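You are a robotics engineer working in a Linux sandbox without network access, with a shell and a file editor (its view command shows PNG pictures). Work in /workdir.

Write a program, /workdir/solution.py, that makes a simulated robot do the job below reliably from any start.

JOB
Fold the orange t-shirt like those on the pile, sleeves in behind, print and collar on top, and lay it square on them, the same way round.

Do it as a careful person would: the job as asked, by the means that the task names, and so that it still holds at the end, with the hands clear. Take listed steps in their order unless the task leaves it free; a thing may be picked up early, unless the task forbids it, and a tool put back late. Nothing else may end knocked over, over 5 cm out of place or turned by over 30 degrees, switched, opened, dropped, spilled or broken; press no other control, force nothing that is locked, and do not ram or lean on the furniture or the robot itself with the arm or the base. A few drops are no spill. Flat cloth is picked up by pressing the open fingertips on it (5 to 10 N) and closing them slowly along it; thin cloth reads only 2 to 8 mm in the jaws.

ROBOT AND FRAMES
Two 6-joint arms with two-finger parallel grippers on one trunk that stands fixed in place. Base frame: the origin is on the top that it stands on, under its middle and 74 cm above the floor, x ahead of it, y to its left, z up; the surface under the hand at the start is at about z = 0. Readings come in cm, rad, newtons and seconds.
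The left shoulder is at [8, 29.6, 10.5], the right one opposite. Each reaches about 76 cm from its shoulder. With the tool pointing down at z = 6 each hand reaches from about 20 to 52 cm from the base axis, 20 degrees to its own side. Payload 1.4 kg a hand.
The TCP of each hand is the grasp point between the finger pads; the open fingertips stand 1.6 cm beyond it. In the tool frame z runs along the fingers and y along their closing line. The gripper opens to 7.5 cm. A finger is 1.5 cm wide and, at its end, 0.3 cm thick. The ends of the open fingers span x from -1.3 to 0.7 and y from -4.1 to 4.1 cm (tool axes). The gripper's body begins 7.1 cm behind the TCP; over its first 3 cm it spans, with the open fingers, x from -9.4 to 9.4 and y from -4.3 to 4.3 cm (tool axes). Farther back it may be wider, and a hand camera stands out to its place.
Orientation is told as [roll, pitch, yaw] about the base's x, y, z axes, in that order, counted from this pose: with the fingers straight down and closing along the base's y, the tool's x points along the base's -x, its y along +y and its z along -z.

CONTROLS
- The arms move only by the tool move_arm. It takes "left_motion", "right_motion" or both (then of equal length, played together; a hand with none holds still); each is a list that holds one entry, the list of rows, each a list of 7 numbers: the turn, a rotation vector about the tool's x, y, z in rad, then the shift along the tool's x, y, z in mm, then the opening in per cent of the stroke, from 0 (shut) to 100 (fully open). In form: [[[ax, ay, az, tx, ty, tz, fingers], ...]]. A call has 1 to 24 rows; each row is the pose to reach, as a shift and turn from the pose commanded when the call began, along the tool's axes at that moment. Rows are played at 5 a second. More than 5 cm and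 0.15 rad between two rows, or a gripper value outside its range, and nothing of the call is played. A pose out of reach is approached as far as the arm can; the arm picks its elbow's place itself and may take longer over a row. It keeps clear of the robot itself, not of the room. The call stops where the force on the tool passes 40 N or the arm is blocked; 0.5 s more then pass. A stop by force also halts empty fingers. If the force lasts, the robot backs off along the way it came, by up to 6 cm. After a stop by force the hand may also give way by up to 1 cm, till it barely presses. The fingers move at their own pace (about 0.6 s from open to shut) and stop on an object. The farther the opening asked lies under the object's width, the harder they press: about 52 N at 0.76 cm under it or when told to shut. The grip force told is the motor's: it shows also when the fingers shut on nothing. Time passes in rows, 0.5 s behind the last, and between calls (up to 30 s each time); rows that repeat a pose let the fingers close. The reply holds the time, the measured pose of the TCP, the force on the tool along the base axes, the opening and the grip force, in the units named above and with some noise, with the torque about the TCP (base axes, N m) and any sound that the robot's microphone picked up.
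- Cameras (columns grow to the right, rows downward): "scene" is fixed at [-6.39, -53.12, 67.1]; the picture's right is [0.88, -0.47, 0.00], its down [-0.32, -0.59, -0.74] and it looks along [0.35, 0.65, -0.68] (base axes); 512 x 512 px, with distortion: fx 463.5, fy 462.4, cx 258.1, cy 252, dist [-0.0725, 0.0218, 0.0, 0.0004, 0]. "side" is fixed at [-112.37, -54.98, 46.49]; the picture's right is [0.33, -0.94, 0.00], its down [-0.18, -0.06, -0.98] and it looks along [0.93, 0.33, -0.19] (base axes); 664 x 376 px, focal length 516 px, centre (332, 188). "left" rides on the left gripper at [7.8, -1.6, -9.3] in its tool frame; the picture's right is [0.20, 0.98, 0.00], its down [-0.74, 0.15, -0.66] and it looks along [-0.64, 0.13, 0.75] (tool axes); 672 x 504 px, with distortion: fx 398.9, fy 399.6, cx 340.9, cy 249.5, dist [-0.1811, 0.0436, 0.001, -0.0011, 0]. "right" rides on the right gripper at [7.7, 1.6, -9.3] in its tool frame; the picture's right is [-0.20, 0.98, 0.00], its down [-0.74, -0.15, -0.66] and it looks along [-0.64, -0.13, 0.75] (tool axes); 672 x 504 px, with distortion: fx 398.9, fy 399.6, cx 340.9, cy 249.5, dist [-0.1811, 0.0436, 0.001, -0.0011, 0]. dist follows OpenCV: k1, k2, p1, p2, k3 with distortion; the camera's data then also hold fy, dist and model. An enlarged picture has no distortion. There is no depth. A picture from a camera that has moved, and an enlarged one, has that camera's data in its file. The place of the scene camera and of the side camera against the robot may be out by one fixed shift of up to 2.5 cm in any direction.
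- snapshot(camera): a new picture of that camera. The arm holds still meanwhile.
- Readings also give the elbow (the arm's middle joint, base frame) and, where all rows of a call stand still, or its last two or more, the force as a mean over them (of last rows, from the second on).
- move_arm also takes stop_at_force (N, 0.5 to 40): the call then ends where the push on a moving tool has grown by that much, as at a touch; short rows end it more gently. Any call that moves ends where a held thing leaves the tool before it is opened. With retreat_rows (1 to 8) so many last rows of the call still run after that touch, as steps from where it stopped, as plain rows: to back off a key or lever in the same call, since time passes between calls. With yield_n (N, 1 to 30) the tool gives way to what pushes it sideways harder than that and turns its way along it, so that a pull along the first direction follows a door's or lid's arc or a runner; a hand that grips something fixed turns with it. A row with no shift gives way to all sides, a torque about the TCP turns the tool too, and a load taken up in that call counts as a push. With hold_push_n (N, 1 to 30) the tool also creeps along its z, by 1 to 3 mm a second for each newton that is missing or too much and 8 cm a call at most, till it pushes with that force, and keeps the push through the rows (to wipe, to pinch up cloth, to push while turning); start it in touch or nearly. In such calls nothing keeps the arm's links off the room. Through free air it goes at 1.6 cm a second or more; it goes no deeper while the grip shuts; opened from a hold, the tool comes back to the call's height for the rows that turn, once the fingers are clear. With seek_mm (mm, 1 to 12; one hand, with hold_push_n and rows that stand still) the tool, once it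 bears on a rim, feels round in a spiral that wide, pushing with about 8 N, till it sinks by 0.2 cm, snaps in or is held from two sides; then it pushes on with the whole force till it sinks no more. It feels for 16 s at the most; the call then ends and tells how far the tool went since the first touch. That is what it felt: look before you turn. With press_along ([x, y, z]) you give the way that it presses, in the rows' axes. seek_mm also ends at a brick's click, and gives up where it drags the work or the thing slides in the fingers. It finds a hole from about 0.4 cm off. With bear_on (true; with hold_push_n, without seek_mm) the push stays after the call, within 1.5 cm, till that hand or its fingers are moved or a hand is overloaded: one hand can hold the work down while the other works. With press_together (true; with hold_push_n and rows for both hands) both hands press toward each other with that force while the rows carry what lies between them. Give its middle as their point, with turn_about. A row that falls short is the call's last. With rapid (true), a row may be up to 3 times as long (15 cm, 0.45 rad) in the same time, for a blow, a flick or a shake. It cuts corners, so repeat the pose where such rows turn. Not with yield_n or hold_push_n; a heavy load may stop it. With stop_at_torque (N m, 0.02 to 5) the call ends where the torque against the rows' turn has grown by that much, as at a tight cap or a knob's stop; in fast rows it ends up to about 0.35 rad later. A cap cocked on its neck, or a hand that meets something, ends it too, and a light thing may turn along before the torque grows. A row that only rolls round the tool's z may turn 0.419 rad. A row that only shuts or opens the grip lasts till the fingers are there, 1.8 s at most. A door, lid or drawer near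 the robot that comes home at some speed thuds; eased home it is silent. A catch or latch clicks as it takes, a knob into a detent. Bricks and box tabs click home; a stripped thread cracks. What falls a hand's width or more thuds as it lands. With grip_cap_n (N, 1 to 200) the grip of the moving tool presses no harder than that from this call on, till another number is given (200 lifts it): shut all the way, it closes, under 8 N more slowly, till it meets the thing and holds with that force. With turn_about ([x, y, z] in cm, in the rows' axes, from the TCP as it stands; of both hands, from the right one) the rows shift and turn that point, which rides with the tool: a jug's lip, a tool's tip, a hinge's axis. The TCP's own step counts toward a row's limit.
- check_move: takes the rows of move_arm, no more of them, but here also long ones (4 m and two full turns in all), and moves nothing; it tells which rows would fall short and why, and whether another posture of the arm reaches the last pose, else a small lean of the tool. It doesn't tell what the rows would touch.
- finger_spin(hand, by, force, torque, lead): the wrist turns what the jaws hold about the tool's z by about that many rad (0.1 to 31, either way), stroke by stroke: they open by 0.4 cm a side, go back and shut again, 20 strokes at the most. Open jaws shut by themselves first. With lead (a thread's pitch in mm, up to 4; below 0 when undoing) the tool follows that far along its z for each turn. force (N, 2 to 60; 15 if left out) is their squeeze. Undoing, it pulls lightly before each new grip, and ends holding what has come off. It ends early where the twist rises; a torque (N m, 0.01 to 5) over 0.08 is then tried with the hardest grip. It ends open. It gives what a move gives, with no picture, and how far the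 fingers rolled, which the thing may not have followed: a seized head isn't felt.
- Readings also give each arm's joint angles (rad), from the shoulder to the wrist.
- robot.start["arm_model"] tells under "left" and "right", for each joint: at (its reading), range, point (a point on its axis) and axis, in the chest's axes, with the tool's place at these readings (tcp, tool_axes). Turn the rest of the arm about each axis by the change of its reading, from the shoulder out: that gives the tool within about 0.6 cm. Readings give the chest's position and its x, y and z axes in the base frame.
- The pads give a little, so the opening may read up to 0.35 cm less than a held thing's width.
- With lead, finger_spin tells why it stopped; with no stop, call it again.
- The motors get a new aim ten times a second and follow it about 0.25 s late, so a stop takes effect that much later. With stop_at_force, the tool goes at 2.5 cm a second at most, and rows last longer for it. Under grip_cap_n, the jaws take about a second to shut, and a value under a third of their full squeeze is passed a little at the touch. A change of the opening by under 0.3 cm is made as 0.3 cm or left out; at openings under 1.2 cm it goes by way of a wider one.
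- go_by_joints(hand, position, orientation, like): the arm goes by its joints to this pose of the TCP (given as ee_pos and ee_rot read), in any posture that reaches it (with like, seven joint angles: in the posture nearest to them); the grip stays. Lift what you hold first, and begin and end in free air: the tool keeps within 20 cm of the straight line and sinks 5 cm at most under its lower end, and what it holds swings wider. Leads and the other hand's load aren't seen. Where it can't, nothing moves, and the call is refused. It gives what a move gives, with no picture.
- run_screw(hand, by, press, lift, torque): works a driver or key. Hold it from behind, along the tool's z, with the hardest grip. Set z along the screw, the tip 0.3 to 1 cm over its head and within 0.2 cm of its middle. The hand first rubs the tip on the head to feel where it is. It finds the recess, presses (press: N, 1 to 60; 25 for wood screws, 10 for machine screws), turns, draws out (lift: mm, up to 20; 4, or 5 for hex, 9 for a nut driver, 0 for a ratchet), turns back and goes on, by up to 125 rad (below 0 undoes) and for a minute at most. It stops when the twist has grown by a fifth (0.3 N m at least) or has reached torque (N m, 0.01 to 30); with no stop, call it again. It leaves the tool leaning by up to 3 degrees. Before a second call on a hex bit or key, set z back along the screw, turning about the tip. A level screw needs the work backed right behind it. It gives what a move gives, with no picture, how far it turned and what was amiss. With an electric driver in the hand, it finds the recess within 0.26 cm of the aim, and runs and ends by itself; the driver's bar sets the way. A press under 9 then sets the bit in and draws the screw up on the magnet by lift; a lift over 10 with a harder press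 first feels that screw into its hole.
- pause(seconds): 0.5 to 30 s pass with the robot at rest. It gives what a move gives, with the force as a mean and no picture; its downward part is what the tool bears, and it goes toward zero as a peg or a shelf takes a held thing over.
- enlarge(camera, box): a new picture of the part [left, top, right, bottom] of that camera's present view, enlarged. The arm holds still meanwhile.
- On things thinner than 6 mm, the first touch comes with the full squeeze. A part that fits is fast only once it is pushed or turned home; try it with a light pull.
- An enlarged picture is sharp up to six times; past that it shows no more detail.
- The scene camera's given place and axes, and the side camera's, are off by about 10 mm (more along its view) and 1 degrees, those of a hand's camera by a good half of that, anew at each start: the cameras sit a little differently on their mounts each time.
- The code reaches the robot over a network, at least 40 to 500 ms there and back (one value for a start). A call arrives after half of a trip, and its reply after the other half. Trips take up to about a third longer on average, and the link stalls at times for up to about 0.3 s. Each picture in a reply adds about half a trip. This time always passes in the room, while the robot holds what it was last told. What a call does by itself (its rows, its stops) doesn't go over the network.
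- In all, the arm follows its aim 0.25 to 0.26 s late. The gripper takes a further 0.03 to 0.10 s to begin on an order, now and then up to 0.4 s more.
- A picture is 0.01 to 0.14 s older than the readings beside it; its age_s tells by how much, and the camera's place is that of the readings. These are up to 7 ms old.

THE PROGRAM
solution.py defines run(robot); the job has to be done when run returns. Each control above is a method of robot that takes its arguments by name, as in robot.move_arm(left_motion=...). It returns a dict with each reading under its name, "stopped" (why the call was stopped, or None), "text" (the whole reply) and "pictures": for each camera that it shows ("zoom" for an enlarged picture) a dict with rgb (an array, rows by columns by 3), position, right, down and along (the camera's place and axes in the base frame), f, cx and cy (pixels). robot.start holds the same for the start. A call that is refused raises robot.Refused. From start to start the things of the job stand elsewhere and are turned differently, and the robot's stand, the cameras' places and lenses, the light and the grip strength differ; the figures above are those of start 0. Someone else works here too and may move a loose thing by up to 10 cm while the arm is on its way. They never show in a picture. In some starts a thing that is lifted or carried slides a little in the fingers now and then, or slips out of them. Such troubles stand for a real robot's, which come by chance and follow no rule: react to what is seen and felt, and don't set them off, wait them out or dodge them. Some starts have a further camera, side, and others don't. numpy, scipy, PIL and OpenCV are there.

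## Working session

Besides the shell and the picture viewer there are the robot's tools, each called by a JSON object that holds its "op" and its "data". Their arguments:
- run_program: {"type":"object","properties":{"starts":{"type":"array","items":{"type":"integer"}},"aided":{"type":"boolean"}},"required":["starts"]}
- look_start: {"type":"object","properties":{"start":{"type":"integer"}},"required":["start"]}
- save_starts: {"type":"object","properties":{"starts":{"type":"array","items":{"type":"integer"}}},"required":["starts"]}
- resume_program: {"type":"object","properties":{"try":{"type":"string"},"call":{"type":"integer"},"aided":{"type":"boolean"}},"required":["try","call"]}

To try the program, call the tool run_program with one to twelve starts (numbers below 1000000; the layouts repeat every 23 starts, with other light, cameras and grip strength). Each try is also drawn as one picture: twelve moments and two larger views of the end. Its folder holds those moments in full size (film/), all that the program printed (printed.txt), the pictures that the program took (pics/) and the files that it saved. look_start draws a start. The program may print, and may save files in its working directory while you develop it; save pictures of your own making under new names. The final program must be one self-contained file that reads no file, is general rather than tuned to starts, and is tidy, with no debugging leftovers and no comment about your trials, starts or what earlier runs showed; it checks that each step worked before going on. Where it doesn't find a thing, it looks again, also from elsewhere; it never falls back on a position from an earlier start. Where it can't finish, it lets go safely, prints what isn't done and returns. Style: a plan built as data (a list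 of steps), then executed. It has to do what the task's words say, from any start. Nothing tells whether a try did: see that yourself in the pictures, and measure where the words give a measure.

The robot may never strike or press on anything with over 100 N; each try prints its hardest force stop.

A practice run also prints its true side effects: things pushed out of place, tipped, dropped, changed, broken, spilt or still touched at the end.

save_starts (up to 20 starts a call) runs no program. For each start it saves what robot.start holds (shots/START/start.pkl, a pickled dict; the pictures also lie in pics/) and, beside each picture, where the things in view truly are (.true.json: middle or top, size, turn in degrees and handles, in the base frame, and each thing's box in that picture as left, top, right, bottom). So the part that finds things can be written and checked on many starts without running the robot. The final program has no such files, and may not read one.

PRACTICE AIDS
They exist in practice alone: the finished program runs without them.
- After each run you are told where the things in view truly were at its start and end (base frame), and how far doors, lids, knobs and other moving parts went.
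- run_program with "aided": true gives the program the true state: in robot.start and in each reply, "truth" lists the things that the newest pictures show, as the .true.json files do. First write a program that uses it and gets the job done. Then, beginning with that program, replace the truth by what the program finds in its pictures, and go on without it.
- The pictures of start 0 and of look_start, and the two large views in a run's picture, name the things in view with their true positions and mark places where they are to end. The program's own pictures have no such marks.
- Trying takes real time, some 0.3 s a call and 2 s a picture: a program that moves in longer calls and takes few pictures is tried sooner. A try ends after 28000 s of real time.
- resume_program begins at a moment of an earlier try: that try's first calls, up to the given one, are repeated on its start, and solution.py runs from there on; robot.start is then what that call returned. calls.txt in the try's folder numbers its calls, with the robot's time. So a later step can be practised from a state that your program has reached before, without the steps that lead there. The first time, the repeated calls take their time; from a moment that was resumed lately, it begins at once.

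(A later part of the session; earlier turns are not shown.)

```bash
cd /workdir; cat src/p1_body.py src/p2_motion.py src/p3_see.py src/dev.py src/e3.py
```

```text
"""Unfold a crumpled t-shirt, fold it like those on the pile and lay it on them."""
import itertools

import cv2
import numpy as np
from scipy import ndimage, optimize
from scipy.spatial.transform import Rotation

# ---------------------------------------------------------------- the robot's body
# Lengths are in cm, angles in rad. Joints: yaw, shoulder, elbow, wrist pitch, wrist yaw, roll.

HANDS = ("left", "right")
OTHER = {"left": "right", "right": "left"}
SIDE = {"left": 1.0, "right": -1.0}
ARM_BASE = {hand: np.array([6.0, 30.0 * SIDE[hand]]) for hand in HANDS}
SHOULDER_OUT, SHOULDER_UP = 2.0, 10.5
UPPER_ARM, FOREARM, WRIST_LINK, FOREARM_BEND = 26.4, 25.22, 7.39, 0.2398
WRIST_IN_TOOL = np.array([-4.4, 0.0, -16.63])
JOINT_LOW = {"left": np.array([-3.019, -1.536, 0.035, -1.536, -1.536, -2.059]),
             "right": np.array([-2.583, -1.536, 0.035, -1.536, -1.536, -2.059])}
JOINT_HIGH = {"left": np.array([2.583, 2.059, 3.054, 1.536, 1.536, 2.059]),
              "right": np.array([3.019, 2.059, 3.054, 1.536, 1.536, 2.059])}
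JOINT_STIFFNESS = np.array([80.0, 80.0, 80.0, 10.0, 10.0, 10.0])
JOINT_FRICTION = np.array([0.006, 0.008, 0.015, 0.014, 0.019, 0.022])
JOINT_DROOP = np.array([0.0, 0.006, -0.002, -0.003, 0.0, 0.0])
STROKE, FINGER_BEYOND = 7.5, 1.6
TOOL_DOWN = np.diag([-1.0, 1.0, -1.0])
UP = np.array([0.0, 0.0, 1.0])

# Balls that cover the hand: centre in the tool's axes, radius, share of the opening added to y.
HAND_BALLS = np.array([
    [-0.3, 0.3, 0.6, 1.0, 0.5], [-0.3, -0.3, 0.6, 1.0, -0.5],
    [-1.5, 1.0, -2.5, 1.8, 0.5], [-1.5, -1.0, -2.5, 1.8, -0.5],
    [-3.2, 1.3, -6.0, 2.6, 0.5], [-3.2, -1.3, -6.0, 2.6, -0.5],
    [-4.4, 0.0, -9.5, 4.8, 0.0], [-4.4, 0.0, -13.0, 3.5, 0.0], [-4.4, 0.0, -16.6, 3.8, 0.0],
    [-7.8, 1.3, -7.8, 2.0, 0.5], [-7.8, -1.3, -7.8, 2.0, -0.5],
    [8.8, 0.0, -10.6, 3.4, 0.0], [3.0, 0.0, -11.3, 2.0, 0.0]])
ARM_RADII = np.array([4.0, 4.3, 3.8, 3.8, 4.2, 5.5, 5.5, 4.3, 4.3, 5.0, 5.0])
RADII = np.concatenate([HAND_BALLS[:, 3], ARM_RADII])
TRUNK_BALLS = np.array([[0, 0, 2, 5.6], [0, 0, 7, 4.8]]
                       + [[-0.37 * (z - 8), 0, z, 2.8] for z in range(12, 60, 4)]
                       + [[-19, 0, 62, 4.0], [-15, 0, 70, 8.0]], float)


def unit(v):
    return v / np.linalg.norm(v, axis=-1, keepdims=True)


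def heading(angle):
    return np.stack([np.cos(angle), np.sin(angle)], -1)


def bearing(v):
    return np.arctan2(v[..., 1], v[..., 0])


def wrap(angle):
    return (angle + np.pi) % (2 * np.pi) - np.pi


def at_height(xy, z):
    xy = np.asarray(xy, float)[..., :2]
    return np.concatenate([xy, np.broadcast_to(z, xy.shape[:-1])[..., None]], -1)


def spin(axis, angle):
    """Rotation matrices about the x, y or z axis (0, 1, 2) for any array of angles."""
    angle = np.asarray(angle, float)
    i, j = (axis + 1) % 3, (axis + 2) % 3
    matrix = np.zeros(angle.shape + (3, 3))
    matrix[..., axis, axis] = 1.0
    matrix[..., i, i] = matrix[..., j, j] = np.cos(angle)
    matrix[..., j, i] = np.sin(angle)
    matrix[..., i, j] = -np.sin(angle)
    return matrix


def angle_between(first, second):
    return np.arccos(np.clip(((first * second).sum((-1, -2)) - 1) / 2, -1, 1))


def joints_for(hand, position, axes):
    """The joint angles for a tool pose, and how far they stay from their limits."""
    wrist = np.asarray(position, float) + axes @ WRIST_IN_TOOL
    out = wrist[..., :2] - ARM_BASE[hand]
    yaw = bearing(out)
    local = spin(2, -yaw) @ axes
    pitch = np.arctan2(local[..., 0, 2], local[..., 2, 2]) % (2 * np.pi)
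    swing = np.arcsin(np.clip(local[..., 1, 2], -1, 1))
    across = local[..., 0, :] * np.cos(pitch)[..., None] - local[..., 2, :] * np.sin(pitch)[..., None]
    roll = np.arctan2(-across[..., 1], across[..., 0])
    ahead = np.linalg.norm(out, axis=-1) - SHOULDER_OUT - WRIST_LINK * np.sin(pitch)
    above = wrist[..., 2] - SHOULDER_UP - WRIST_LINK * np.cos(pitch)
    stretch = (ahead ** 2 + above ** 2 - UPPER_ARM ** 2 - FOREARM ** 2) / (2 * UPPER_ARM * FOREARM)
    bend = np.arccos(np.clip(stretch, -1, 1))
    shoulder = np.arctan2(ahead, above) - np.arctan2(FOREARM * np.sin(bend),
                                                     UPPER_ARM + FOREARM * np.cos(bend))
    elbow = bend + FOREARM_BEND
    joints = np.stack([yaw, shoulder, elbow, pitch - shoulder - elbow, swing, roll], -1)
    slack = np.minimum(joints - JOINT_LOW[hand], JOINT_HIGH[hand] - joints).min(-1)
    return joints, np.minimum(slack, 0.96 - stretch)


def arm_points(hand, joints):
    """The shoulder, elbow, both wrist joints, and the direction for a pitch in the arm's plane."""
    outward = at_height(heading(joints[..., 0]), 0.0)

    def along(pitch):
        return outward * np.sin(pitch)[..., None] + UP * np.cos(pitch)[..., None]

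    pitches = np.cumsum(joints[..., 1:4], -1)
    shoulder = at_height(ARM_BASE[hand], SHOULDER_UP) + SHOULDER_OUT * outward
    elbow = shoulder + UPPER_ARM * along(pitches[..., 0])
    knuckle = elbow + FOREARM * along(pitches[..., 1] - FOREARM_BEND)
    return shoulder, elbow, knuckle, knuckle + WRIST_LINK * along(pitches[..., 2]), along


def pose_of(hand, joints):
    """The tool's position and axes for joint angles."""
    axes = (spin(2, joints[..., 0]) @ spin(1, joints[..., 1:4].sum(-1))
            @ spin(0, -joints[..., 4]) @ spin(2, joints[..., 5]))
    return arm_points(hand, joints)[3] - axes @ WRIST_IN_TOOL, axes


def balls_of(hand, joints, opening=STROKE):
    """The centres of the balls (see RADII) that cover the hand and the arm."""
    position, axes = pose_of(hand, joints)
    local = HAND_BALLS[:, :3] + np.outer(HAND_BALLS[:, 4] * opening, [0, 1, 0])
    shoulder, elbow, knuckle, wrist, along = arm_points(hand, joints)
    crook = elbow + 6.0 * along(joints[..., 1:3].sum(-1) - np.pi / 2)
    arm = [wrist + 5.5 * along(joints[..., 1:4].sum(-1) - np.pi / 2)]
    arm += [knuckle + (crook - knuckle) * share for share in (0, 0.25, 0.5, 0.75, 1)]
    arm += [elbow + (shoulder - elbow) * share for share in (0, 0.33, 0.66, 1)]
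    arm += [shoulder * 0 + at_height(ARM_BASE[hand], 3.0)]
    return np.concatenate([position[..., None, :] + local @ np.swapaxes(axes, -1, -2),
                           np.stack(arm, -2)], -2)


def gap(balls, radii, others, other_radii):
    """The smallest distance between two sets of balls."""
    square = ((balls ** 2).sum(-1)[..., :, None] + (others ** 2).sum(-1)[..., None, :]
              - 2 * balls @ np.swapaxes(others, -1, -2))
    return (np.sqrt(np.maximum(square, 0)) - radii[:, None] - other_radii).min((-1, -2))


def push_offset(hand, joints, force):
    """How far the soft joints have to be commanded past their place to push with a force (N)."""
    steps = pose_of(hand, joints + 1e-4 * np.eye(6))[0] - pose_of(hand, joints)[0]
    return steps @ force / 1e-4 / 100 / JOINT_STIFFNESS


# ---------------------------------------------------------------- moving

class Failure(Exception):
    """A step did not work."""


class Room:
    """What the arms have to keep clear of: the table, the wall and the pile."""

    def __init__(self):
        self.walls = []
        self.edges = []
        self.pile = None

    def wall_distance(self, points):
        distance = np.full(np.shape(points)[:-1], 99.0)
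        for normal, offset in self.walls:
            distance = np.minimum(distance, offset - points[..., :2] @ normal)
        return distance

    def crowding(self, balls, floor=None):
        """By how many cm an arm comes nearer to things than it should."""
        hand, fingers = slice(0, len(HAND_BALLS)), 4
        heights = balls[..., 2] - RADII
        near = [2.5 - (self.wall_distance(balls) - RADII)[..., :-2].min(-1),
                1.5 - gap(balls[..., :-3, :], RADII[:-3], TRUNK_BALLS[:, :3], TRUNK_BALLS[:, 3]),
                0.7 - gap(balls[..., hand, :], RADII[hand], balls[..., -5:, :], RADII[-5:]),
                1.5 - heights[..., fingers:-1].min(-1)]
        if floor is not None:
            near.append(floor - heights[..., hand].min(-1))
        return sum(np.maximum(value, 0) for value in near)


def arms_crowding(balls, others):
    return np.maximum(2.0 - gap(balls, RADII, others, RADII), 0)


TRAVEL_WEIGHTS = np.array([1.5, 1.2, 1.0, 0.8, 0.8, 0.7])
WRIST_CHOICES = np.array([
    spin(1, np.pi - np.radians(pitch)) @ spin(0, np.radians(swing)) @ spin(2, np.radians(roll))
    for pitch in range(-40, 150, 8) for swing in range(-72, 73, 12) for roll in range(-120, 121, 12)])


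class Arms:
    """Plans the arms' ways in joint angles and plays them as rows."""

    def __init__(self, robot, room):
        self.robot, self.room = robot, room
        self.reading = robot.start
        self.random = np.random.default_rng(0)
        self.command, self.joints, self.lead, self.bias = {}, {}, {}, {}
        self.opening = {hand: self.width(hand) if self.reading[hand + "_finger_force"] < 5 else 0.0
                        for hand in HANDS}
        for hand in HANDS:
            self.take_over(hand)

    def width(self, hand):
        return self.reading[hand + "_width"]

    def measured(self, hand):
        turn = Rotation.from_euler("xyz", self.reading[hand + "_ee_rot"]).as_matrix()
        return np.array(self.reading[hand + "_ee_pos"]), turn @ TOOL_DOWN

    def measured_joints(self, hand):
        return joints_for(hand, *self.measured(hand))[0]

    def pose(self, hand):
        return pose_of(hand, self.joints[hand])

    def balls(self, hand):
        return balls_of(hand, self.joints[hand], self.opening[hand])

    def take_over(self, hand):
        """Go on from the measured pose, as the robot does at the start and after a stop."""
        self.command[hand] = self.measured(hand)
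        self.joints[hand] = self.measured_joints(hand)
        self.lead[hand], self.bias[hand] = np.zeros(6), np.zeros(6)

    def play(self, ways, speed=20.0, openings=None, rest=0, rows=1):
        """Go through lists of joint angles together, at most at `speed` cm/s."""
        openings = openings or {}
        legs = max([len(way) for way in ways.values()] + [1])
        ways = {hand: np.array([self.joints[hand]] + list(ways.get(hand, [self.joints[hand]] * legs)))
                for hand in HANDS if hand in ways or hand in openings}
        fine = np.linspace(0, legs, 12 * legs + 1)

        def between(way, places):
            return np.stack([np.interp(places, np.arange(legs + 1), angles) for angles in way.T], -1)

        effort = np.full(len(fine) - 1, 1e-6)
        for hand, way in ways.items():
            positions, axes = pose_of(hand, between(way, fine))
            effort = np.maximum.reduce([effort,
                                        np.linalg.norm(np.diff(positions, axis=0), axis=1) * 5 / speed,
                                        angle_between(axes[1:], axes[:-1]) / np.clip(speed / 110, 0.1, 0.3)])
        clock = np.concatenate([[0], np.cumsum(effort)])
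        count = max(int(np.ceil(clock[-1])), rows)
        places = np.interp(np.linspace(0, clock[-1], count + 1)[1:], clock, fine)
        places = np.concatenate([places, [legs] * rest])
        shares = np.minimum(np.arange(1, count + rest + 1) / count, 1)
        self.send({hand: between(way, places) for hand, way in ways.items()},
                  {hand: self.opening[hand] + shares * (openings.get(hand, self.opening[hand])
                                                        - self.opening[hand]) for hand in ways})

    def send(self, joint_rows, opening_rows):
        """Play rows of joint angles, each aimed ahead by what the joints' friction holds back."""
        for first in range(0, len(next(iter(joint_rows.values()))), 24):
            motions, rapid = {}, False
            for hand in joint_rows:
                origin, frame = self.command[hand]
                rows = []
                for joints, opening in zip(joint_rows[hand][first:first + 24],
                                           opening_rows[hand][first:first + 24]):
                    self.lead[hand] = np.clip(self.lead[hand] + 1.5 * (joints - self.joints[hand]),
                                              -JOINT_FRICTION, JOINT_FRICTION)
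                    aim = np.clip(joints + self.lead[hand] + self.bias[hand] + JOINT_DROOP,
                                  JOINT_LOW[hand] + 0.02, JOINT_HIGH[hand] - 0.02)
                    position, axes = pose_of(hand, aim)
                    rapid |= bool(np.linalg.norm(position - self.command[hand][0]) > 4.8
                                  or angle_between(axes, self.command[hand][1]) > 0.145)
                    self.joints[hand], self.opening[hand] = joints, float(opening)
                    self.command[hand] = position, axes
                    rows.append([*Rotation.from_matrix(frame.T @ axes).as_rotvec().tolist(),
                                 *(10 * frame.T @ (position - origin)).tolist(),
                                 float(np.clip(100 * opening / STROKE, 0, 100))])
                motions[hand + "_motion"] = [rows]
            self.reading = self.robot.move_arm(**motions, **({"rapid": True} if rapid else {}))
            if self.reading["stopped"] or "out of reach" in self.reading["text"]:
                for hand in joint_rows:
                    self.take_over(hand)
                raise Failure(self.reading["stopped"] or "a pose was out of reach")

    def trim(self, hands, tolerance=0.3):
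        """Take out what the soft joints have stayed short of their aim."""
        hands = [hand for hand in hands
                 if np.linalg.norm(self.measured(hand)[0] - self.pose(hand)[0]) > tolerance]
        for hand in hands:
            error = np.clip(self.joints[hand] - self.measured_joints(hand), -0.08, 0.08)
            self.bias[hand] = self.bias[hand] + error
            self.lead[hand] = np.where(error * np.sign(self.lead[hand]) < -0.006,
                                       -0.4 * self.lead[hand], self.lead[hand])
        if hands:
            self.play({hand: [self.joints[hand]] for hand in hands})

    def travel(self, goals, openings=None, floor=9.0, speed=28.0):
        """Move empty hands to joint angles by a way that clears the room and the other arm."""
        share = np.linspace(0, 1, 15)[1:, None]
        choices = {}
        for hand in HANDS:
            start = self.joints[hand]
            if hand not in goals:
                choices[hand] = [(0.0, None, self.balls(hand))]
                continue
            self.bias[hand] = np.zeros(6)
            bulge = self.random.normal(size=(160, 1, 6)) * np.linspace(0, 0.6, 160)[:, None, None]
            ways = start + share * (goals[hand] - start) + bulge * np.sin(np.pi * share) ** 0.7
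            ways[:, -1] = goals[hand]
            ways = np.clip(ways, JOINT_LOW[hand] + [0.04, 0.04, 0.5, 0.04, 0.04, 0.04], JOINT_HIGH[hand] - 0.04)
            ways[:, -1] = goals[hand]
            balls = balls_of(hand, ways)
            ends = [balls_of(hand, joints)[:2].mean(0) for joints in (start, goals[hand])]
< truncated lines 313-354 >
... self.joints
        points = {hand: [pose_of(hand, starts[hand])] + list(path) for hand, path in paths.items()}
        stages = {hand: [] for hand in paths}
        for leg in range(len(next(iter(paths.values())))):
            count = int(max(np.linalg.norm(way[leg + 1][0] - way[leg][0]) for way in points.values()) / 9) + 1
            for hand, way in points.items():
                (here, axes), (there, wish) = way[leg], way[leg + 1]
                turn = Rotation.from_matrix(axes.T @ wish).as_rotvec()
                stages[hand] += [self.postures(hand, here + (there - here) * share,
                                               axes @ Rotation.from_rotvec(turn * share).as_matrix())
                                 for share in np.arange(1, count + 1) / count]
        ways = {}
        for hand in list(paths) + list(paths)[:len(paths) - 1]:
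            other = OTHER[hand]
            previous, total, links = starts[hand][None], np.zeros(1), []
            for index, (joints, cost) in enumerate(stages[hand]):
                if other in ways or other not in paths:
                    others = balls_of(other, ways[other][index], 0.0) if other in ways else self.balls(other)
                    cost = cost + 1.5 * arms_crowding(balls_of(hand, joints, self.opening[hand]), others)
                sums = total + 2.0 * (((joints[:, None] - previous) * TRAVEL_WEIGHTS) ** 2).sum(-1)
                links.append(sums.argmin(1))
                previous, total = joints, sums.min(1) + cost
            choice, way = total.argmin(), []
            for (joints, _), link in zip(stages[hand][::-1], links[::-1]):
                way.append(joints[choice])
                choice = link[choice]
            ways[hand] = np.array(way[::-1])
        balls = {hand: balls_of(hand, ways[hand], 0.0) if hand in ways else self.balls(hand) for hand in HANDS}
        crowding = max([self.room.crowding(balls[hand]).max() for hand in ways]
                       + [arms_crowding(balls["left"], balls["right"]).max()])
        return ways, crowding

    def carry(self, paths, speed=20.0, **options):
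        """Move the TCPs along straight legs, the tools turned as near to the wishes as they can be."""
        ways, crowding = self.route(paths)
        if crowding > 2.5:
            raise Failure("there is no room for the arms on that way")
        self.play(ways, speed, **options)

    def pinch_postures(self, hand, point, closing, slack=0.3, height=0.0):
        """Joint angles that set both fingertips down at a point, closing along a bearing."""
        turns, leans = np.meshgrid(np.linspace(-slack, slack, 2 * int(slack / 0.15) + 1),
                                   np.radians(np.arange(-48, 49, 6)))
        turns, leans = np.tile(turns.ravel(), 2), np.tile(leans.ravel(), 2)
        yaws = closing + turns + np.repeat([-np.pi / 2, np.pi / 2], len(turns) // 2)
        axes = spin(2, yaws) @ spin(1, leans) @ TOOL_DOWN
        positions = at_height(point, height) - FINGER_BEYOND * axes[:, :, 2]
        joints, room = joints_for(hand, positions, axes)
        above, room_above = joints_for(hand, positions + 4.0 * UP, axes)
        good = (room > 0.08) & (room_above > 0.03)
        joints, above = joints[good], above[good]
        cost = (2.0 * leans[good] ** 2 + 0.4 * (turns[good] / max(slack, 0.1)) ** 2 + 0.05 * joints[:, 5] ** 2
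                + 1.5 * self.room.crowding(balls_of(hand, joints, 5.0)))
        order = np.argsort(cost)[:25]
        return joints[order], above[order], cost[order]


# ---------------------------------------------------------------- cameras

def gripper_outline(hand):
    """Where the open gripper stands in its camera's picture, in units of the focal length."""
    outline = np.array([[-0.30, -0.23], [-0.19, -0.21], [-0.31, 0.46], [0.13, 0.40], [0.19, -0.11],
                        [0.33, -0.13], [0.72, 0.36], [0.86, 0.70], [0.86, 1.3], [-0.90, 1.3],
                        [-0.95, 0.33], [-0.50, -0.03]])
    return outline * [SIDE[hand], 1.0]


def inside(polygon, points):
    """Which of the points lie in a polygon."""
    result = np.zeros(points.shape[:-1], bool)
    x, y = points[..., 0], points[..., 1]
    for (x0, y0), (x1, y1) in zip(polygon, np.roll(polygon, 1, 0)):
        if y0 != y1:
            result ^= ((y0 > y) != (y1 > y)) & (x < x0 + (y - y0) * (x1 - x0) / (y1 - y0))
    return result


class Eyes:
    """Points the hands' cameras and takes pictures."""

    def __init__(self, robot, arms):
        self.robot, self.arms = robot, arms
        self.mount, self.stations = {}, {}
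        random = np.random.default_rng(1)
        for hand in HANDS:
            picture = robot.start["pictures"][hand]
            position, axes = arms.measured(hand)
            self.mount[hand] = (axes.T @ (np.array(picture["position"]) - position),
                                axes.T @ np.stack([picture["right"], picture["down"], picture["along"]], 1))
            joints = random.uniform([-2.5, -0.7, 0.6, 0.2, -1.3, -1.98], [2.5, 0.9, 2.4, 1.47, 1.3, 1.98], (70000, 6))
            joints[:, 0] -= 0.45 * SIDE[hand]
            place, frame = self.camera_at(hand, joints)
            good = (frame[:, 2, 2] < -0.6) & (pose_of(hand, joints)[0][:, 2] > 13)
            self.stations[hand] = joints[good], place[good], frame[good]

    def camera_at(self, hand, joints):
        position, axes = pose_of(hand, joints)
        return position + axes @ self.mount[hand][0], axes @ self.mount[hand][1]

    def station(self, hand, points, distance, avoid=None):
        """Joint angles from which a hand's camera sees points steeply and past its own fingers."""
        joints, place, frame = self.stations[hand]
        toward = points.mean(0) - place
        ray = unit(toward)
        cost = (4.0 * (1 + ray[:, 2]) + (np.linalg.norm(toward, axis=1) / distance - 1) ** 2
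                + 0.1 * np.linalg.norm((joints - self.arms.joints[hand]) * TRAVEL_WEIGHTS, axis=1)
                + 9.0 * ((ray * frame[:, :, 2]).sum(1) < 0.88))
        best = np.argsort(cost)[:1500]
        joints, place, frame, cost = joints[best], place[best], frame[best], cost[best]
        seen = (points - place[:, None]) @ frame
        seen = seen[..., :2] / np.maximum(seen[..., 2:], 1e-3)
        hidden = inside(gripper_outline(hand), seen) | (np.abs(seen) > [0.9, 0.63]).any(-1)
        balls = balls_of(hand, joints)
        cost += 4.0 * hidden.mean(1) + self.arms.room.crowding(balls)
        if avoid is not None:
            cost += avoid(balls)
        return joints[cost.argmin()]

    def overlook(self, centre, radius):
        """Pictures of a round part of the table from both hands, each from its own side."""
        ring = heading(np.arange(12) * np.pi / 6)
        points = at_height(centre + radius * np.concatenate([ring, 0.5 * ring]), 0.0)
        goals = {}
        for hand in HANDS:
            def avoid(balls):
                return 0.3 * np.maximum(3.0 - (SIDE[hand] * (balls[..., 1] - 0.5 * centre[1]) - RADII).min(-1), 0)
            goals[hand] = self.station(hand, points, 50.0, avoid)
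        self.arms.travel(goals, dict.fromkeys(HANDS, STROKE))
        return [self.robot.snapshot(camera=hand)["pictures"][hand] for hand in HANDS]


# ---- development only
import os, pickle, time, traceback
class Spy:
    def __init__(s, robot):
        s.r = robot; s.start = robot.start; s.Refused = robot.Refused; s.log = []; s.t0 = time.time(); s.f = open("dev.txt", "w", buffering=1); s.tag = ""
        s.truth = None; s.keep("start", {}, robot.start)
    def keep(s, name, k, r):
        r2 = dict(r); r2["pictures"] = {c: {**p, "rgb": None} for c, p in (r.get("pictures") or {}).items()}
        for c, p in (r.get("pictures") or {}).items():
            if name in ("start", "snapshot", "enlarge"): r2["pictures"][c]["png"] = cv2.imencode(".png", np.ascontiguousarray(p["rgb"]), [cv2.IMWRITE_PNG_COMPRESSION, 1])[1]
        with open("log.pkl", "ab") as f: pickle.dump((name, k, r2, s.tag), f)
        s.log.append(0)
        for t in r.get("truth") or []:
            if "neck" in t: s.truth = t
    def say(s, *a): print(*a, file=s.f)
    def __getattr__(s, name):
        def call(**k):
            r = getattr(s.r, name)(**k); s.keep(name, k, r)
            f = lambda v: "(%.1f,%.1f,%.1f)" % tuple(v)
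            line = f"#{len(s.log)-1} {s.tag} {name[:4]} real={time.time()-s.t0:.0f}"
            if "t" in r: line += f" t={r['t']:.1f}"
            for h in HANDS:
                if h + "_motion" in k:
                    e = np.array(r[h+'_ee_pos']) - s.arms.pose(h)[0]
                    line += f" {h[0].upper()}{len(k[h+'_motion'][0])}{f(r[h+'_ee_pos'])} e{f(e)} F{f(r[h+'_force'])} w{r[h+'_width']}"
            s.say(line, r["stopped"] or "", *[l for l in r["text"].split("\n") if "out of reach" in l or "sound" in l or "heard" in l])
            return r
        return call
    def tr(s):
        t = s.truth
        if t: s.say("   T", " ".join("(%.0f,%.0f,%.0f)" % tuple(v) for v in t["own_corners"] + [t["neck"]]), t["lies_open"], t["top_z"])
START = int(os.getcwd().split("start")[-1].split("_")[0]) if "start" in os.getcwd() else int(os.environ.get("START", 2))

def pinch(arms, grips, opening=5.0, force=6.0):
    """grips: hand -> (point, closing, slack)"""
    opts = {h: arms.pinch_postures(h, np.array(g[0][:2]), g[1], g[2]) for h, g in grips.items()}
    if len(grips) == 2:
        c = opts["left"][2][:, None] + opts["right"][2] + 1.5 * arms_crowding(balls_of("left", opts["left"][0], opening)[:, None], balls_of("right", opts["right"][0], opening)[None])
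        pick = dict(zip(HANDS, np.unravel_index(c.argmin(), c.shape))); arms.robot.say("pair cost", c.min())
    else: pick = dict.fromkeys(grips, 0)
    down = {h: opts[h][0][i] for h, i in pick.items()}; above = {h: opts[h][1][i] for h, i in pick.items()}
    high = {}
    for h in grips:
        p, R = pose_of(h, above[h]); j, c = arms.postures(h, p + 5 * UP, R); high[h] = j[np.argmin(c + ((j - above[h]) ** 2).sum(1))]
    arms.travel(high, dict.fromkeys(grips, opening))
    arms.play({h: [above[h]] for h in grips})
    for h in grips:
        arms.robot.snapshot(camera=h)
    arms.play({h: [down[h], down[h] + push_offset(h, down[h], -force * UP)] for h in grips}, 8.0, rest=2)
    arms.robot.say("   mean", [arms.reading.get(h + "_mean force") for h in grips])
    arms.play({}, openings=dict.fromkeys(grips, 0.0), rows=6)
    for h in grips: arms.robot.snapshot(camera=h)
    return {h: pose_of(h, down[h]) for h in grips}
def release(arms, hands, op=3.5):
    arms.play({}, openings=dict.fromkeys(hands, op), rows=1)
    arms.carry({h: [(arms.pose(h)[0] + 8 * UP, arms.pose(h)[1])] for h in hands})
def shake(arms, hands, d, n=3):
    rows = {}
    for h in hands:
        p, R = arms.pose(h); q = arms.joints[h]
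        J = (pose_of(h, q + 1e-4 * np.eye(6))[0] - p).T / 1e-4
        dq = np.array([0, 0.06, -0.17, -0.05, 0, 0]); q = q.copy(); q[2] = max(q[2], 0.7)
        rows[h] = np.array([q + dq, q - dq] * n + [arms.joints[h]])
    arms.send(rows, {h: np.zeros(len(rows[h])) for h in hands})
def lay2(arms, held, span, style, height=54):
    line = bearing(held["left"][0] - held["right"][0])
    W = {h: spin(2, wrap(np.pi / 2 - line)) @ held[h][1] for h in HANDS}
    P = lambda pts, sp=span: {h: [(np.array([x, SIDE[h] * sp / 2, z], float), W[h]) for x, z in pts] for h in HANDS}
    sp0 = min(span, np.linalg.norm(held["left"][0] - held["right"][0]))
    path = P([(34, 30)], (sp0 + span) / 2)
    far = style != "out"
    x0 = 42 if style == "in" else 24
    arms.carry({h: [(held[h][0] + 8 * UP, held[h][1])] + path[h] + P([(x0, height)])[h] for h in HANDS}, 25)
    arms.robot.tr()
    shake(arms, HANDS, np.array([3.0, 0, 4.5]))
    arms.robot.tr(); arms.robot.snapshot(camera="scene"); arms.robot.snapshot(camera="side")
    if style == "in": arms.carry(P([(52, 46), (50, 36), (22, 10), (13, 4)]), 20)
    if style == "out": arms.carry(P([(17, 35), (44, 10), (52, 4)]), 20)
    if style == "fling": arms.carry(P([(50, height), (48, 36), (30, 12), (13, 5)]), 60)
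    release(arms, HANDS)
def run(robot):
    r = Spy(robot); room = Room(); room.walls = [(np.array([1.0, 0]), 61.0)]
    arms = r.arms = Arms(r, room); eyes = Eyes(r, arms)
    try: go(r, arms, eyes)
    except Exception: r.say(traceback.format_exc()); print("failed")
def go(r, arms, eyes):
    k = START // 23; first, style = k % 3, ["in", "out", "fling", "in"][k // 3 % 4]
    r.say("variant", first, style)
    r.tag = "cal"; rng = np.random.default_rng(k)
    for i in range(10):
        goals = {}
        for h in HANDS:
            c = np.array([[18, 0], [12, -12], [12, 12], [22, -42 if h == "right" else 20]][rng.integers(4)]) + rng.normal(size=2) * 3
            j, place, frame = eyes.stations[h]; ray = unit(at_height(c, 0) - place)
            ok = np.argsort(-(ray * (frame[:, :, 2] - 0.2 * frame[:, :, 1])).sum(1))[:800]; ok = rng.choice(ok, 300)
            B = balls_of(h, j[ok]); c = arms.room.crowding(B) + np.maximum(3 - (SIDE[h] * B[..., 1] - RADII).min(-1), 0)
            goals[h] = j[ok[c.argmin()]]
        arms.travel(goals)
        for h in HANDS: r.snapshot(camera=h)
    def look():
        r.tag = "look"; eyes.overlook(np.array([33.0, 0]), 26); r.snapshot(camera="scene"); r.tr(); r.tag = "work"
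        t = r.truth; return np.array(t["own_corners"] + [t["neck"]])[:, :2], np.array(t["centre"][:2])
    def grip(p, c, slack=0.6):
        d = unit(c - p); return (p + 1.0 * d, bearing(d), slack)
    def pair(a, b, c):
        if a[1] < b[1]: a, b = b, a
        return pinch(arms, {"left": grip(a, c, 0.9), "right": grip(b, c, 0.9)})
    K, c = look()
    if first == 0:
        held = pinch(arms, {"right": grip(K[4], c, 1.5), "left": grip(K[2], c, 1.5)}, 6.0)
        lay2(arms, held, 24, style)
    else:
        held = pinch(arms, {"left": grip(K[4 if first == 1 else 2], c, 1.5)}, 6.0); p, R = held["left"]
        arms.travel({"right": np.array([0, -0.3, 1.8, 1.2, 0, 0.])})
        arms.carry({"left": [(p + 10 * UP, R), (np.array([32, -15, 58.]), R)]}, 25); r.tr()
        shake(arms, ["left"], np.array([3.0, 0, 4.5])); r.tr(); r.snapshot(camera="scene"); r.snapshot(camera="side")
        arms.carry({"left": [(np.array([32, -18, 44.]), R), (np.array([32, 25, 5.]), R)]}, 22)
        release(arms, ["left"])
    for it in range(2):
        K, c = look()
        if it == 1 and np.linalg.norm(K[2] - K[3]) > 36 and r.truth["lies_open"] > 0.6:
            ax = unit(K[4] - (K[0] + K[1]) / 2); sd = np.array([-ax[1], ax[0]]); sd *= np.sign(sd[1])
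            held = pinch(arms, {h: (K[4] + SIDE[h] * 14 * sd - 3 * ax, bearing(ax), 0.3) for h in HANDS}); lay2(arms, held, 29, style)
        elif np.linalg.norm(K[2] - K[3]) > 14: lay2(arms, pair(K[2], K[3], c), 48, style)
        elif np.linalg.norm(K[0] - K[1]) > 14: lay2(arms, pair(K[0], K[1], c), 33, style)
        else: lay2(arms, pair(K[2 + np.argmax(np.linalg.norm(K[2:4] - c, axis=1))], K[4], c), 24, style)
    look()
```

```bash
cd /workdir; for s in 2 71 94 117 186 232 25 255; do echo "== $s"; grep -a "^#" runs/007_start$s/dev.txt | tail -n 1 | cut -c1-520; done; echo; grep -av "snap" runs/007_start255/dev.txt | head -60 | cut -c1-230
```

```text
== 2
#37 work move real=56 t=59.5 L12(8.1,-1.9,30.5) e(-2.9,-8.1,19.9) F(1.2,3.0,1.2) w6.4  left hand out of reach, approached as far as the arm can: row 8 (row 8: the arm would meet the other arm; short by 1.5 cm and 0.07 rad)
== 71
#36 work move real=50 t=52.8 L12(7.9,-1.9,30.4) e(-3.2,-8.1,19.8) F(2.2,-0.3,5.4) w6.47  left hand out of reach, approached as far as the arm can: row 8 (row 8: the arm would meet the other arm; short by 1.5 cm and 0.07 rad)
== 94
#7 cal move real=11 t=10.6 L16(28.0,20.4,12.9) e(0.9,5.1,-2.3) F(0.3,-0.5,2.7) w7.5 R16(21.4,-10.9,25.7) e(22.6,0.9,6.1) F(0.6,3.6,2.9) w7.5  right hand out of reach, approached as far as the arm can: row 11 (row 11: joint 4 at its end (1 is at the shoulder); short by 2.6 cm and 0.105 rad)
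== 117
#19 cal move real=25 t=24.3 L8(16.7,8.0,23.1) e(0.3,-0.5,0.3) F(-2.3,2.6,-4.2) w7.49 R8(0.2,-13.6,49.0) e(3.1,2.3,-2.2) F(0.8,0.6,-4.0) w7.49  right hand out of reach, approached as far as the arm can: row 8 (row 8: joint 4 at its end (1 is at the shoulder); short by 5.0 cm and 0.122 rad)
== 186
#65 work move real=343 t=104.1 L12(17.5,12.3,5.9) e(4.5,-11.7,0.9) F(-0.7,-24.3,2.4) w0.65 R12(16.7,-16.5,7.0) e(3.7,7.5,2.0) F(5.9,24.0,0.4) w0.17  left hand out of reach, approached as far as the arm can: row 12 (row 12: the arm would meet the robot's body; short by 1.0 cm and 0.017 rad)
== 232
#66 work move real=336 t=103.2 L1(13.3,10.2,3.9) e(0.3,-1.8,-0.1) F(-0.1,0.3,-0.7) w3.5 R1(12.8,-11.2,3.6) e(-0.2,0.8,-0.4) F(2.1,4.2,0.4) w3.46  left hand out of reach, approached as far as the arm can: row 1 (row 1: the arm can't take that pose from this posture; short by 0.0 cm and 0.052 rad)
== 25
#66 work move real=394 t=134.2 L1(13.2,9.4,4.0) e(0.2,-2.6,0.0) F(0.6,-0.9,-0.2) w3.55 R1(12.6,-11.0,3.7) e(-0.4,1.0,-0.3) F(2.7,3.5,0.1) w3.52  left hand out of reach, approached as far as the arm can: row 1 (row 1: the arm can't take that pose from this posture; short by 0.0 cm and 0.07 rad)
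== 255
#75 work move real=390 t=140.6 L4(15.2,2.3,5.6) e(-0.2,0.1,-0.0) F(-0.9,-1.2,3.3) w4.97 R4(13.2,-23.0,7.0) e(-0.1,-0.0,1.4) F(1.5,1.7,3.5) w5.0  right hand out of reach, approached as far as the arm can: row 4 (row 4: the arm would meet the robot's body; short by 1.4 cm and 0.157 rad)

variant 2 in
#1 cal move real=2 t=3.7 L13(20.1,14.0,34.4) e(-0.0,0.6,-0.6) F(1.1,0.7,4.3) w7.5 R13(23.6,-15.7,31.9) e(0.1,-0.1,-0.5) F(-0.3,-0.2,3.6) w7.5 
#4 cal move real=6 t=8.6 L14(10.3,13.8,18.0) e(0.3,-0.1,-0.1) F(-0.7,-1.2,2.3) w7.5 R14(33.5,-27.4,20.4) e(-0.0,0.1,-0.3) F(-4.6,-3.0,-5.8) w7.5 
#7 cal move real=11 t=13.7 L15(15.4,10.1,26.8) e(-0.0,0.1,-0.3) F(1.9,0.1,3.5) w7.5 R15(28.8,-23.7,20.6) e(-0.1,-0.1,-0.4) F(2.4,-0.4,3.5) w7.5 
#10 cal move real=15 t=17.9 L10(31.0,18.7,20.6) e(-0.1,0.1,-0.1) F(-5.7,0.6,-5.0) w7.5 R10(-3.1,-16.0,51.4) e(-0.3,-0.1,0.3) F(1.1,0.3,-1.7) w7.5 
#13 cal move real=19 t=22.3 L10(39.3,34.4,21.4) e(-0.3,0.1,-0.1) F(-6.7,-0.3,-5.5) w7.5 R10(20.8,-13.4,13.9) e(-0.3,0.1,-0.2) F(-0.4,1.1,1.2) w7.5 
#16 cal move real=24 t=27.6 L16(25.6,38.6,17.0) e(-0.2,0.2,-0.2) F(1.4,4.0,2.9) w7.5 R16(28.6,-46.5,16.5) e(-0.0,-0.1,-0.3) F(-0.5,5.9,-2.7) w7.5 
#19 cal move real=29 t=34.5 L24(19.9,25.3,17.6) e(0.1,0.1,-0.2) F(0.4,0.8,-3.3) w7.5 R24(19.4,-9.8,33.2) e(-0.2,-0.0,0.1) F(-0.1,0.6,0.5) w7.5 
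#22 cal move real=35 t=41.3 L24(16.7,13.9,14.1) e(0.2,0.0,-0.1) F(1.0,3.2,2.3) w7.5 R24(36.8,-65.4,15.8) e(-0.4,-0.2,-0.3) F(-3.4,9.3,-3.1) w7.5 
#23 cal move real=36 t=42.8 L3(16.1,13.0,13.8) e(0.2,0.0,-0.0) F(1.3,1.6,2.5) w7.5 R3(25.5,-76.1,14.8) e(-0.3,0.3,-0.0) F(0.3,7.0,0.9) w7.5 
#26 cal move real=41 t=49.7 L24(23.0,17.3,18.8) e(0.1,0.1,-0.2) F(-3.3,0.9,-4.2) w7.5 R24(-7.0,-13.4,16.0) e(0.1,-0.1,-0.1) F(0.9,1.3,3.7) w7.5 
#27 cal move real=42 t=51.0 L2(23.9,18.1,19.8) e(0.1,0.1,-0.2) F(-3.5,-0.8,-4.7) w7.5 R2(-10.1,-17.3,13.4) e(0.2,-0.4,-0.1) F(-1.2,1.6,4.7) w7.5 
#30 cal move real=45 t=54.4 L7(29.3,21.1,16.4) e(-0.6,-0.2,-0.6) F(0.4,-0.1,3.2) w7.5 R7(8.4,-7.0,32.2) e(0.6,0.4,-0.6) F(-2.2,0.6,-4.6) w7.5 
#33 look move real=50 t=57.7 L6(24.8,10.2,38.4) e(0.0,-0.1,1.1) F(-1.8,1.3,-3.2) w7.5 R6(32.8,-11.7,35.3) e(-0.0,-0.1,-0.3) F(-3.5,0.3,-5.6) w7.5 
   T (15,1,0) (21,-2,3) (10,7,0) (18,-10,0) (27,10,0) 0.2 8.0
#37 work move real=57 t=63.5 L16(11.4,6.6,10.6) e(0.2,0.1,0.0) F(0.0,1.2,2.8) w6.0 
#38 work move real=59 t=64.9 L2(11.5,6.7,5.5) e(0.2,0.1,-0.0) F(-0.5,1.1,2.2) w6.0 
#40 work move real=78 t=67.5 L6(11.5,6.5,2.6) e(0.5,-0.8,1.8) F(-2.1,1.3,21.0) w5.96 
   mean [[-1.66, 0.88, 20.31]]
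#41 work move real=154 t=80.0 L6(12.2,5.2,2.3) e(1.2,-2.1,1.5) F(-0.4,-0.5,13.6) w0.25 
#43 work move real=174 t=83.2 R8(30.5,-29.9,19.6) e(0.0,0.1,-0.3) F(4.9,1.6,4.5) w7.5 
#44 work move real=193 t=87.0 L14(32.6,-15.3,55.8) e(0.6,-0.3,-2.2) F(-0.7,-0.8,2.3) w0.24 
   T (32,-17,28) (34,-17,40) (30,-16,22) (32,-27,13) (45,-8,19) 0.13 53.7
#45 work move real=202 t=89.2 L7(32.4,-14.9,57.0) e(0.4,0.1,-1.0) F(-5.2,4.7,-7.1) w0.24 
   T (32,-18,30) (34,-17,41) (30,-16,23) (33,-27,14) (43,-8,20) 0.12 55.1
#48 work move real=223 t=94.7 L17(31.8,25.1,4.8) e(-0.2,0.1,-0.2) F(1.6,-1.1,1.6) w0.23 
#49 work move real=230 t=95.9 L1(32.1,25.2,4.8) e(0.1,0.2,-0.2) F(0.3,-0.9,3.0) w3.53 
#50 work move real=236 t=97.4 L3(32.3,25.1,12.9) e(0.3,0.1,-0.1) F(0.6,2.1,-2.8) w3.53 
#51 look move real=239 t=101.5 L15(24.7,10.2,37.0) e(-0.0,-0.0,-0.3) F(0.6,2.1,-4.0) w7.27 R15(32.8,-11.6,35.4) e(0.1,-0.0,-0.2) F(-3.1,0.1,-7.3) w7.5 
   T (31,2,2) (33,14,0) (28,4,0) (34,-15,0) (38,3,0) 0.31 6.1
pair cost 0.017641455789866832
#55 work move real=244 t=106.4 L11(28.5,4.0,10.5) e(-0.2,-0.1,-0.1) F(-3.9,5.0,-1.8) w4.97 R11(34.5,-13.7,10.6) e(-0.1,0.1,-0.0) F(-0.5,-0.1,1.5) w5.02 
#56 work move real=246 t=107.6 L2(28.4,4.4,5.4) e(-0.3,0.2,-0.2) F(0.1,-1.0,1.9) w4.97 R2(34.3,-14.1,5.7) e(-0.2,-0.3,0.1) F(1.9,0.3,2.5) w5.02 
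#59 work move real=266 t=110.8 L6(28.5,4.2,2.0) e(-0.1,0.0,1.6) F(-0.3,-0.3,11.8) w4.97 R6(34.4,-14.1,1.8) e(-0.1,-0.1,1.3) F(0.4,-1.0,9.1) w5.01 
   mean [[-1.06, -1.14, 10.37], [0.62, -0.86, 10.17]]
#60 work move real=287 t=113.7 L6(29.0,4.3,2.0) e(0.5,0.2,1.6) F(-1.7,-1.0,13.6) w0.75 R6(34.5,-13.8,1.7) e(0.1,0.3,1.2) F(-2.1,-1.2,9.1) w0.22 
#63 work move real=321 t=118.4 L13(42.4,14.1,52.8) e(0.4,-9.9,-1.2) F(-6.2,-22.0,-9.3) w0.6 R13(40.4,-16.1,52.1) e(-1.6,7.9,-1.9) F(5.0,25.0,9.0) w0.23 
   T (44,8,50) (47,14,38) (45,12,49) (42,-15,51) (45,1,33) 0.17 51.9
#64 work move real=332 t=120.7 L7(42.1,14.1,53.6) e(0.1,-9.9,-0.4) F(-6.4,-22.4,-7.5) w0.54 R7(39.9,-16.8,53.1) e(-2.1,7.3,-0.9) F(-3.8,21.5,-8.8) w0.23 
   T (44,8,51) (45,13,38) (44,11,50) (42,-16,52) (43,0,34) 0.16 52.9
#67 work move real=371 t=126.7 L19(17.4,12.8,4.4) e(4.4,-11.2,0.4) F(3.0,-24.1,1.8) w0.47 R19(16.7,-16.3,5.6) e(3.7,7.7,1.6) F(5.2,21.5,0.7) w0.24 
#68 work move real=381 t=128.4 L1(12.9,23.4,3.7) e(-0.1,-0.6,-0.3) F(-1.9,-0.4,0.6) w3.47 R1(13.3,-23.0,3.7) e(0.3,1.0,-0.3) F(2.8,3.5,-0.6) w3.54 
#69 work move real=383 t=129.9 L3(13.3,23.7,11.9) e(0.3,-0.3,-0.1) F(-2.5,-0.1,-2.7) w3.47 R3(13.6,-23.8,11.9) e(0.6,0.2,-0.1) F(-2.4,2.3,-2.5) w3.54 
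#70 look move real=384 t=133.4 L12(25.1,10.3,37.2) e(0.3,0.0,-0.0) F(-3.0,-1.9,-5.7) w7.47 R12(32.8,-11.7,35.4) e(0.0,-0.1,-0.2) F(-4.7,1.8,-5.6) w7.5 
   T (16,-3,1) (27,12,1) (14,3,1) (13,-24,1) (29,-10,0) 0.39 5.4
pair cost 0.12870672420578141
#74 work move real=389 t=139.0 L14(15.4,2.2,10.6) e(-0.0,-0.0,-0.0) F(1.1,-0.8,2.3) w4.97 R14(13.3,-23.1,10.5) e(-0.0,-0.1,-0.0) F(3.3,1.1,1.1) w5.0 
#75 work move real=390 t=140.6 L4(15.2,2.3,5.6) e(-0.2,0.1,-0.0) F(-0.9,-1.2,3.3) w4.97 R4(13.2,-23.0,7.0) e(-0.1,-0.0,1.4) F(1.5,1.7,3.5) w5.0  right hand out of reach, approached as far as the arm can: row 4 (row 4: the arm woul
Traceback (most recent call last):
  File "solution.py", line 568, in run
    try: go(r, arms, eyes)
         ~~^^^^^^^^^^^^^^^
  File "solution.py", line 608, in go
    elif np.linalg.norm(K[2] - K[3]) > 14: lay2(arms, pair(K[2], K[3], c), 48, style)
                                                      ~~~~^^^^^^^^^^^^^^^
  File "solution.py", line 591, in pair
    return pinch(arms, {"left": grip(a, c, 0.9), "right": grip(b, c, 0.9)})
  File "solution.py", line 530, in pinch
    arms.play({h: [above[h]] for h in grips})
    ~~~~~~~~~^^^^^^^^^^^^^^^^^^^^^^^^^^^^^^^^
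```

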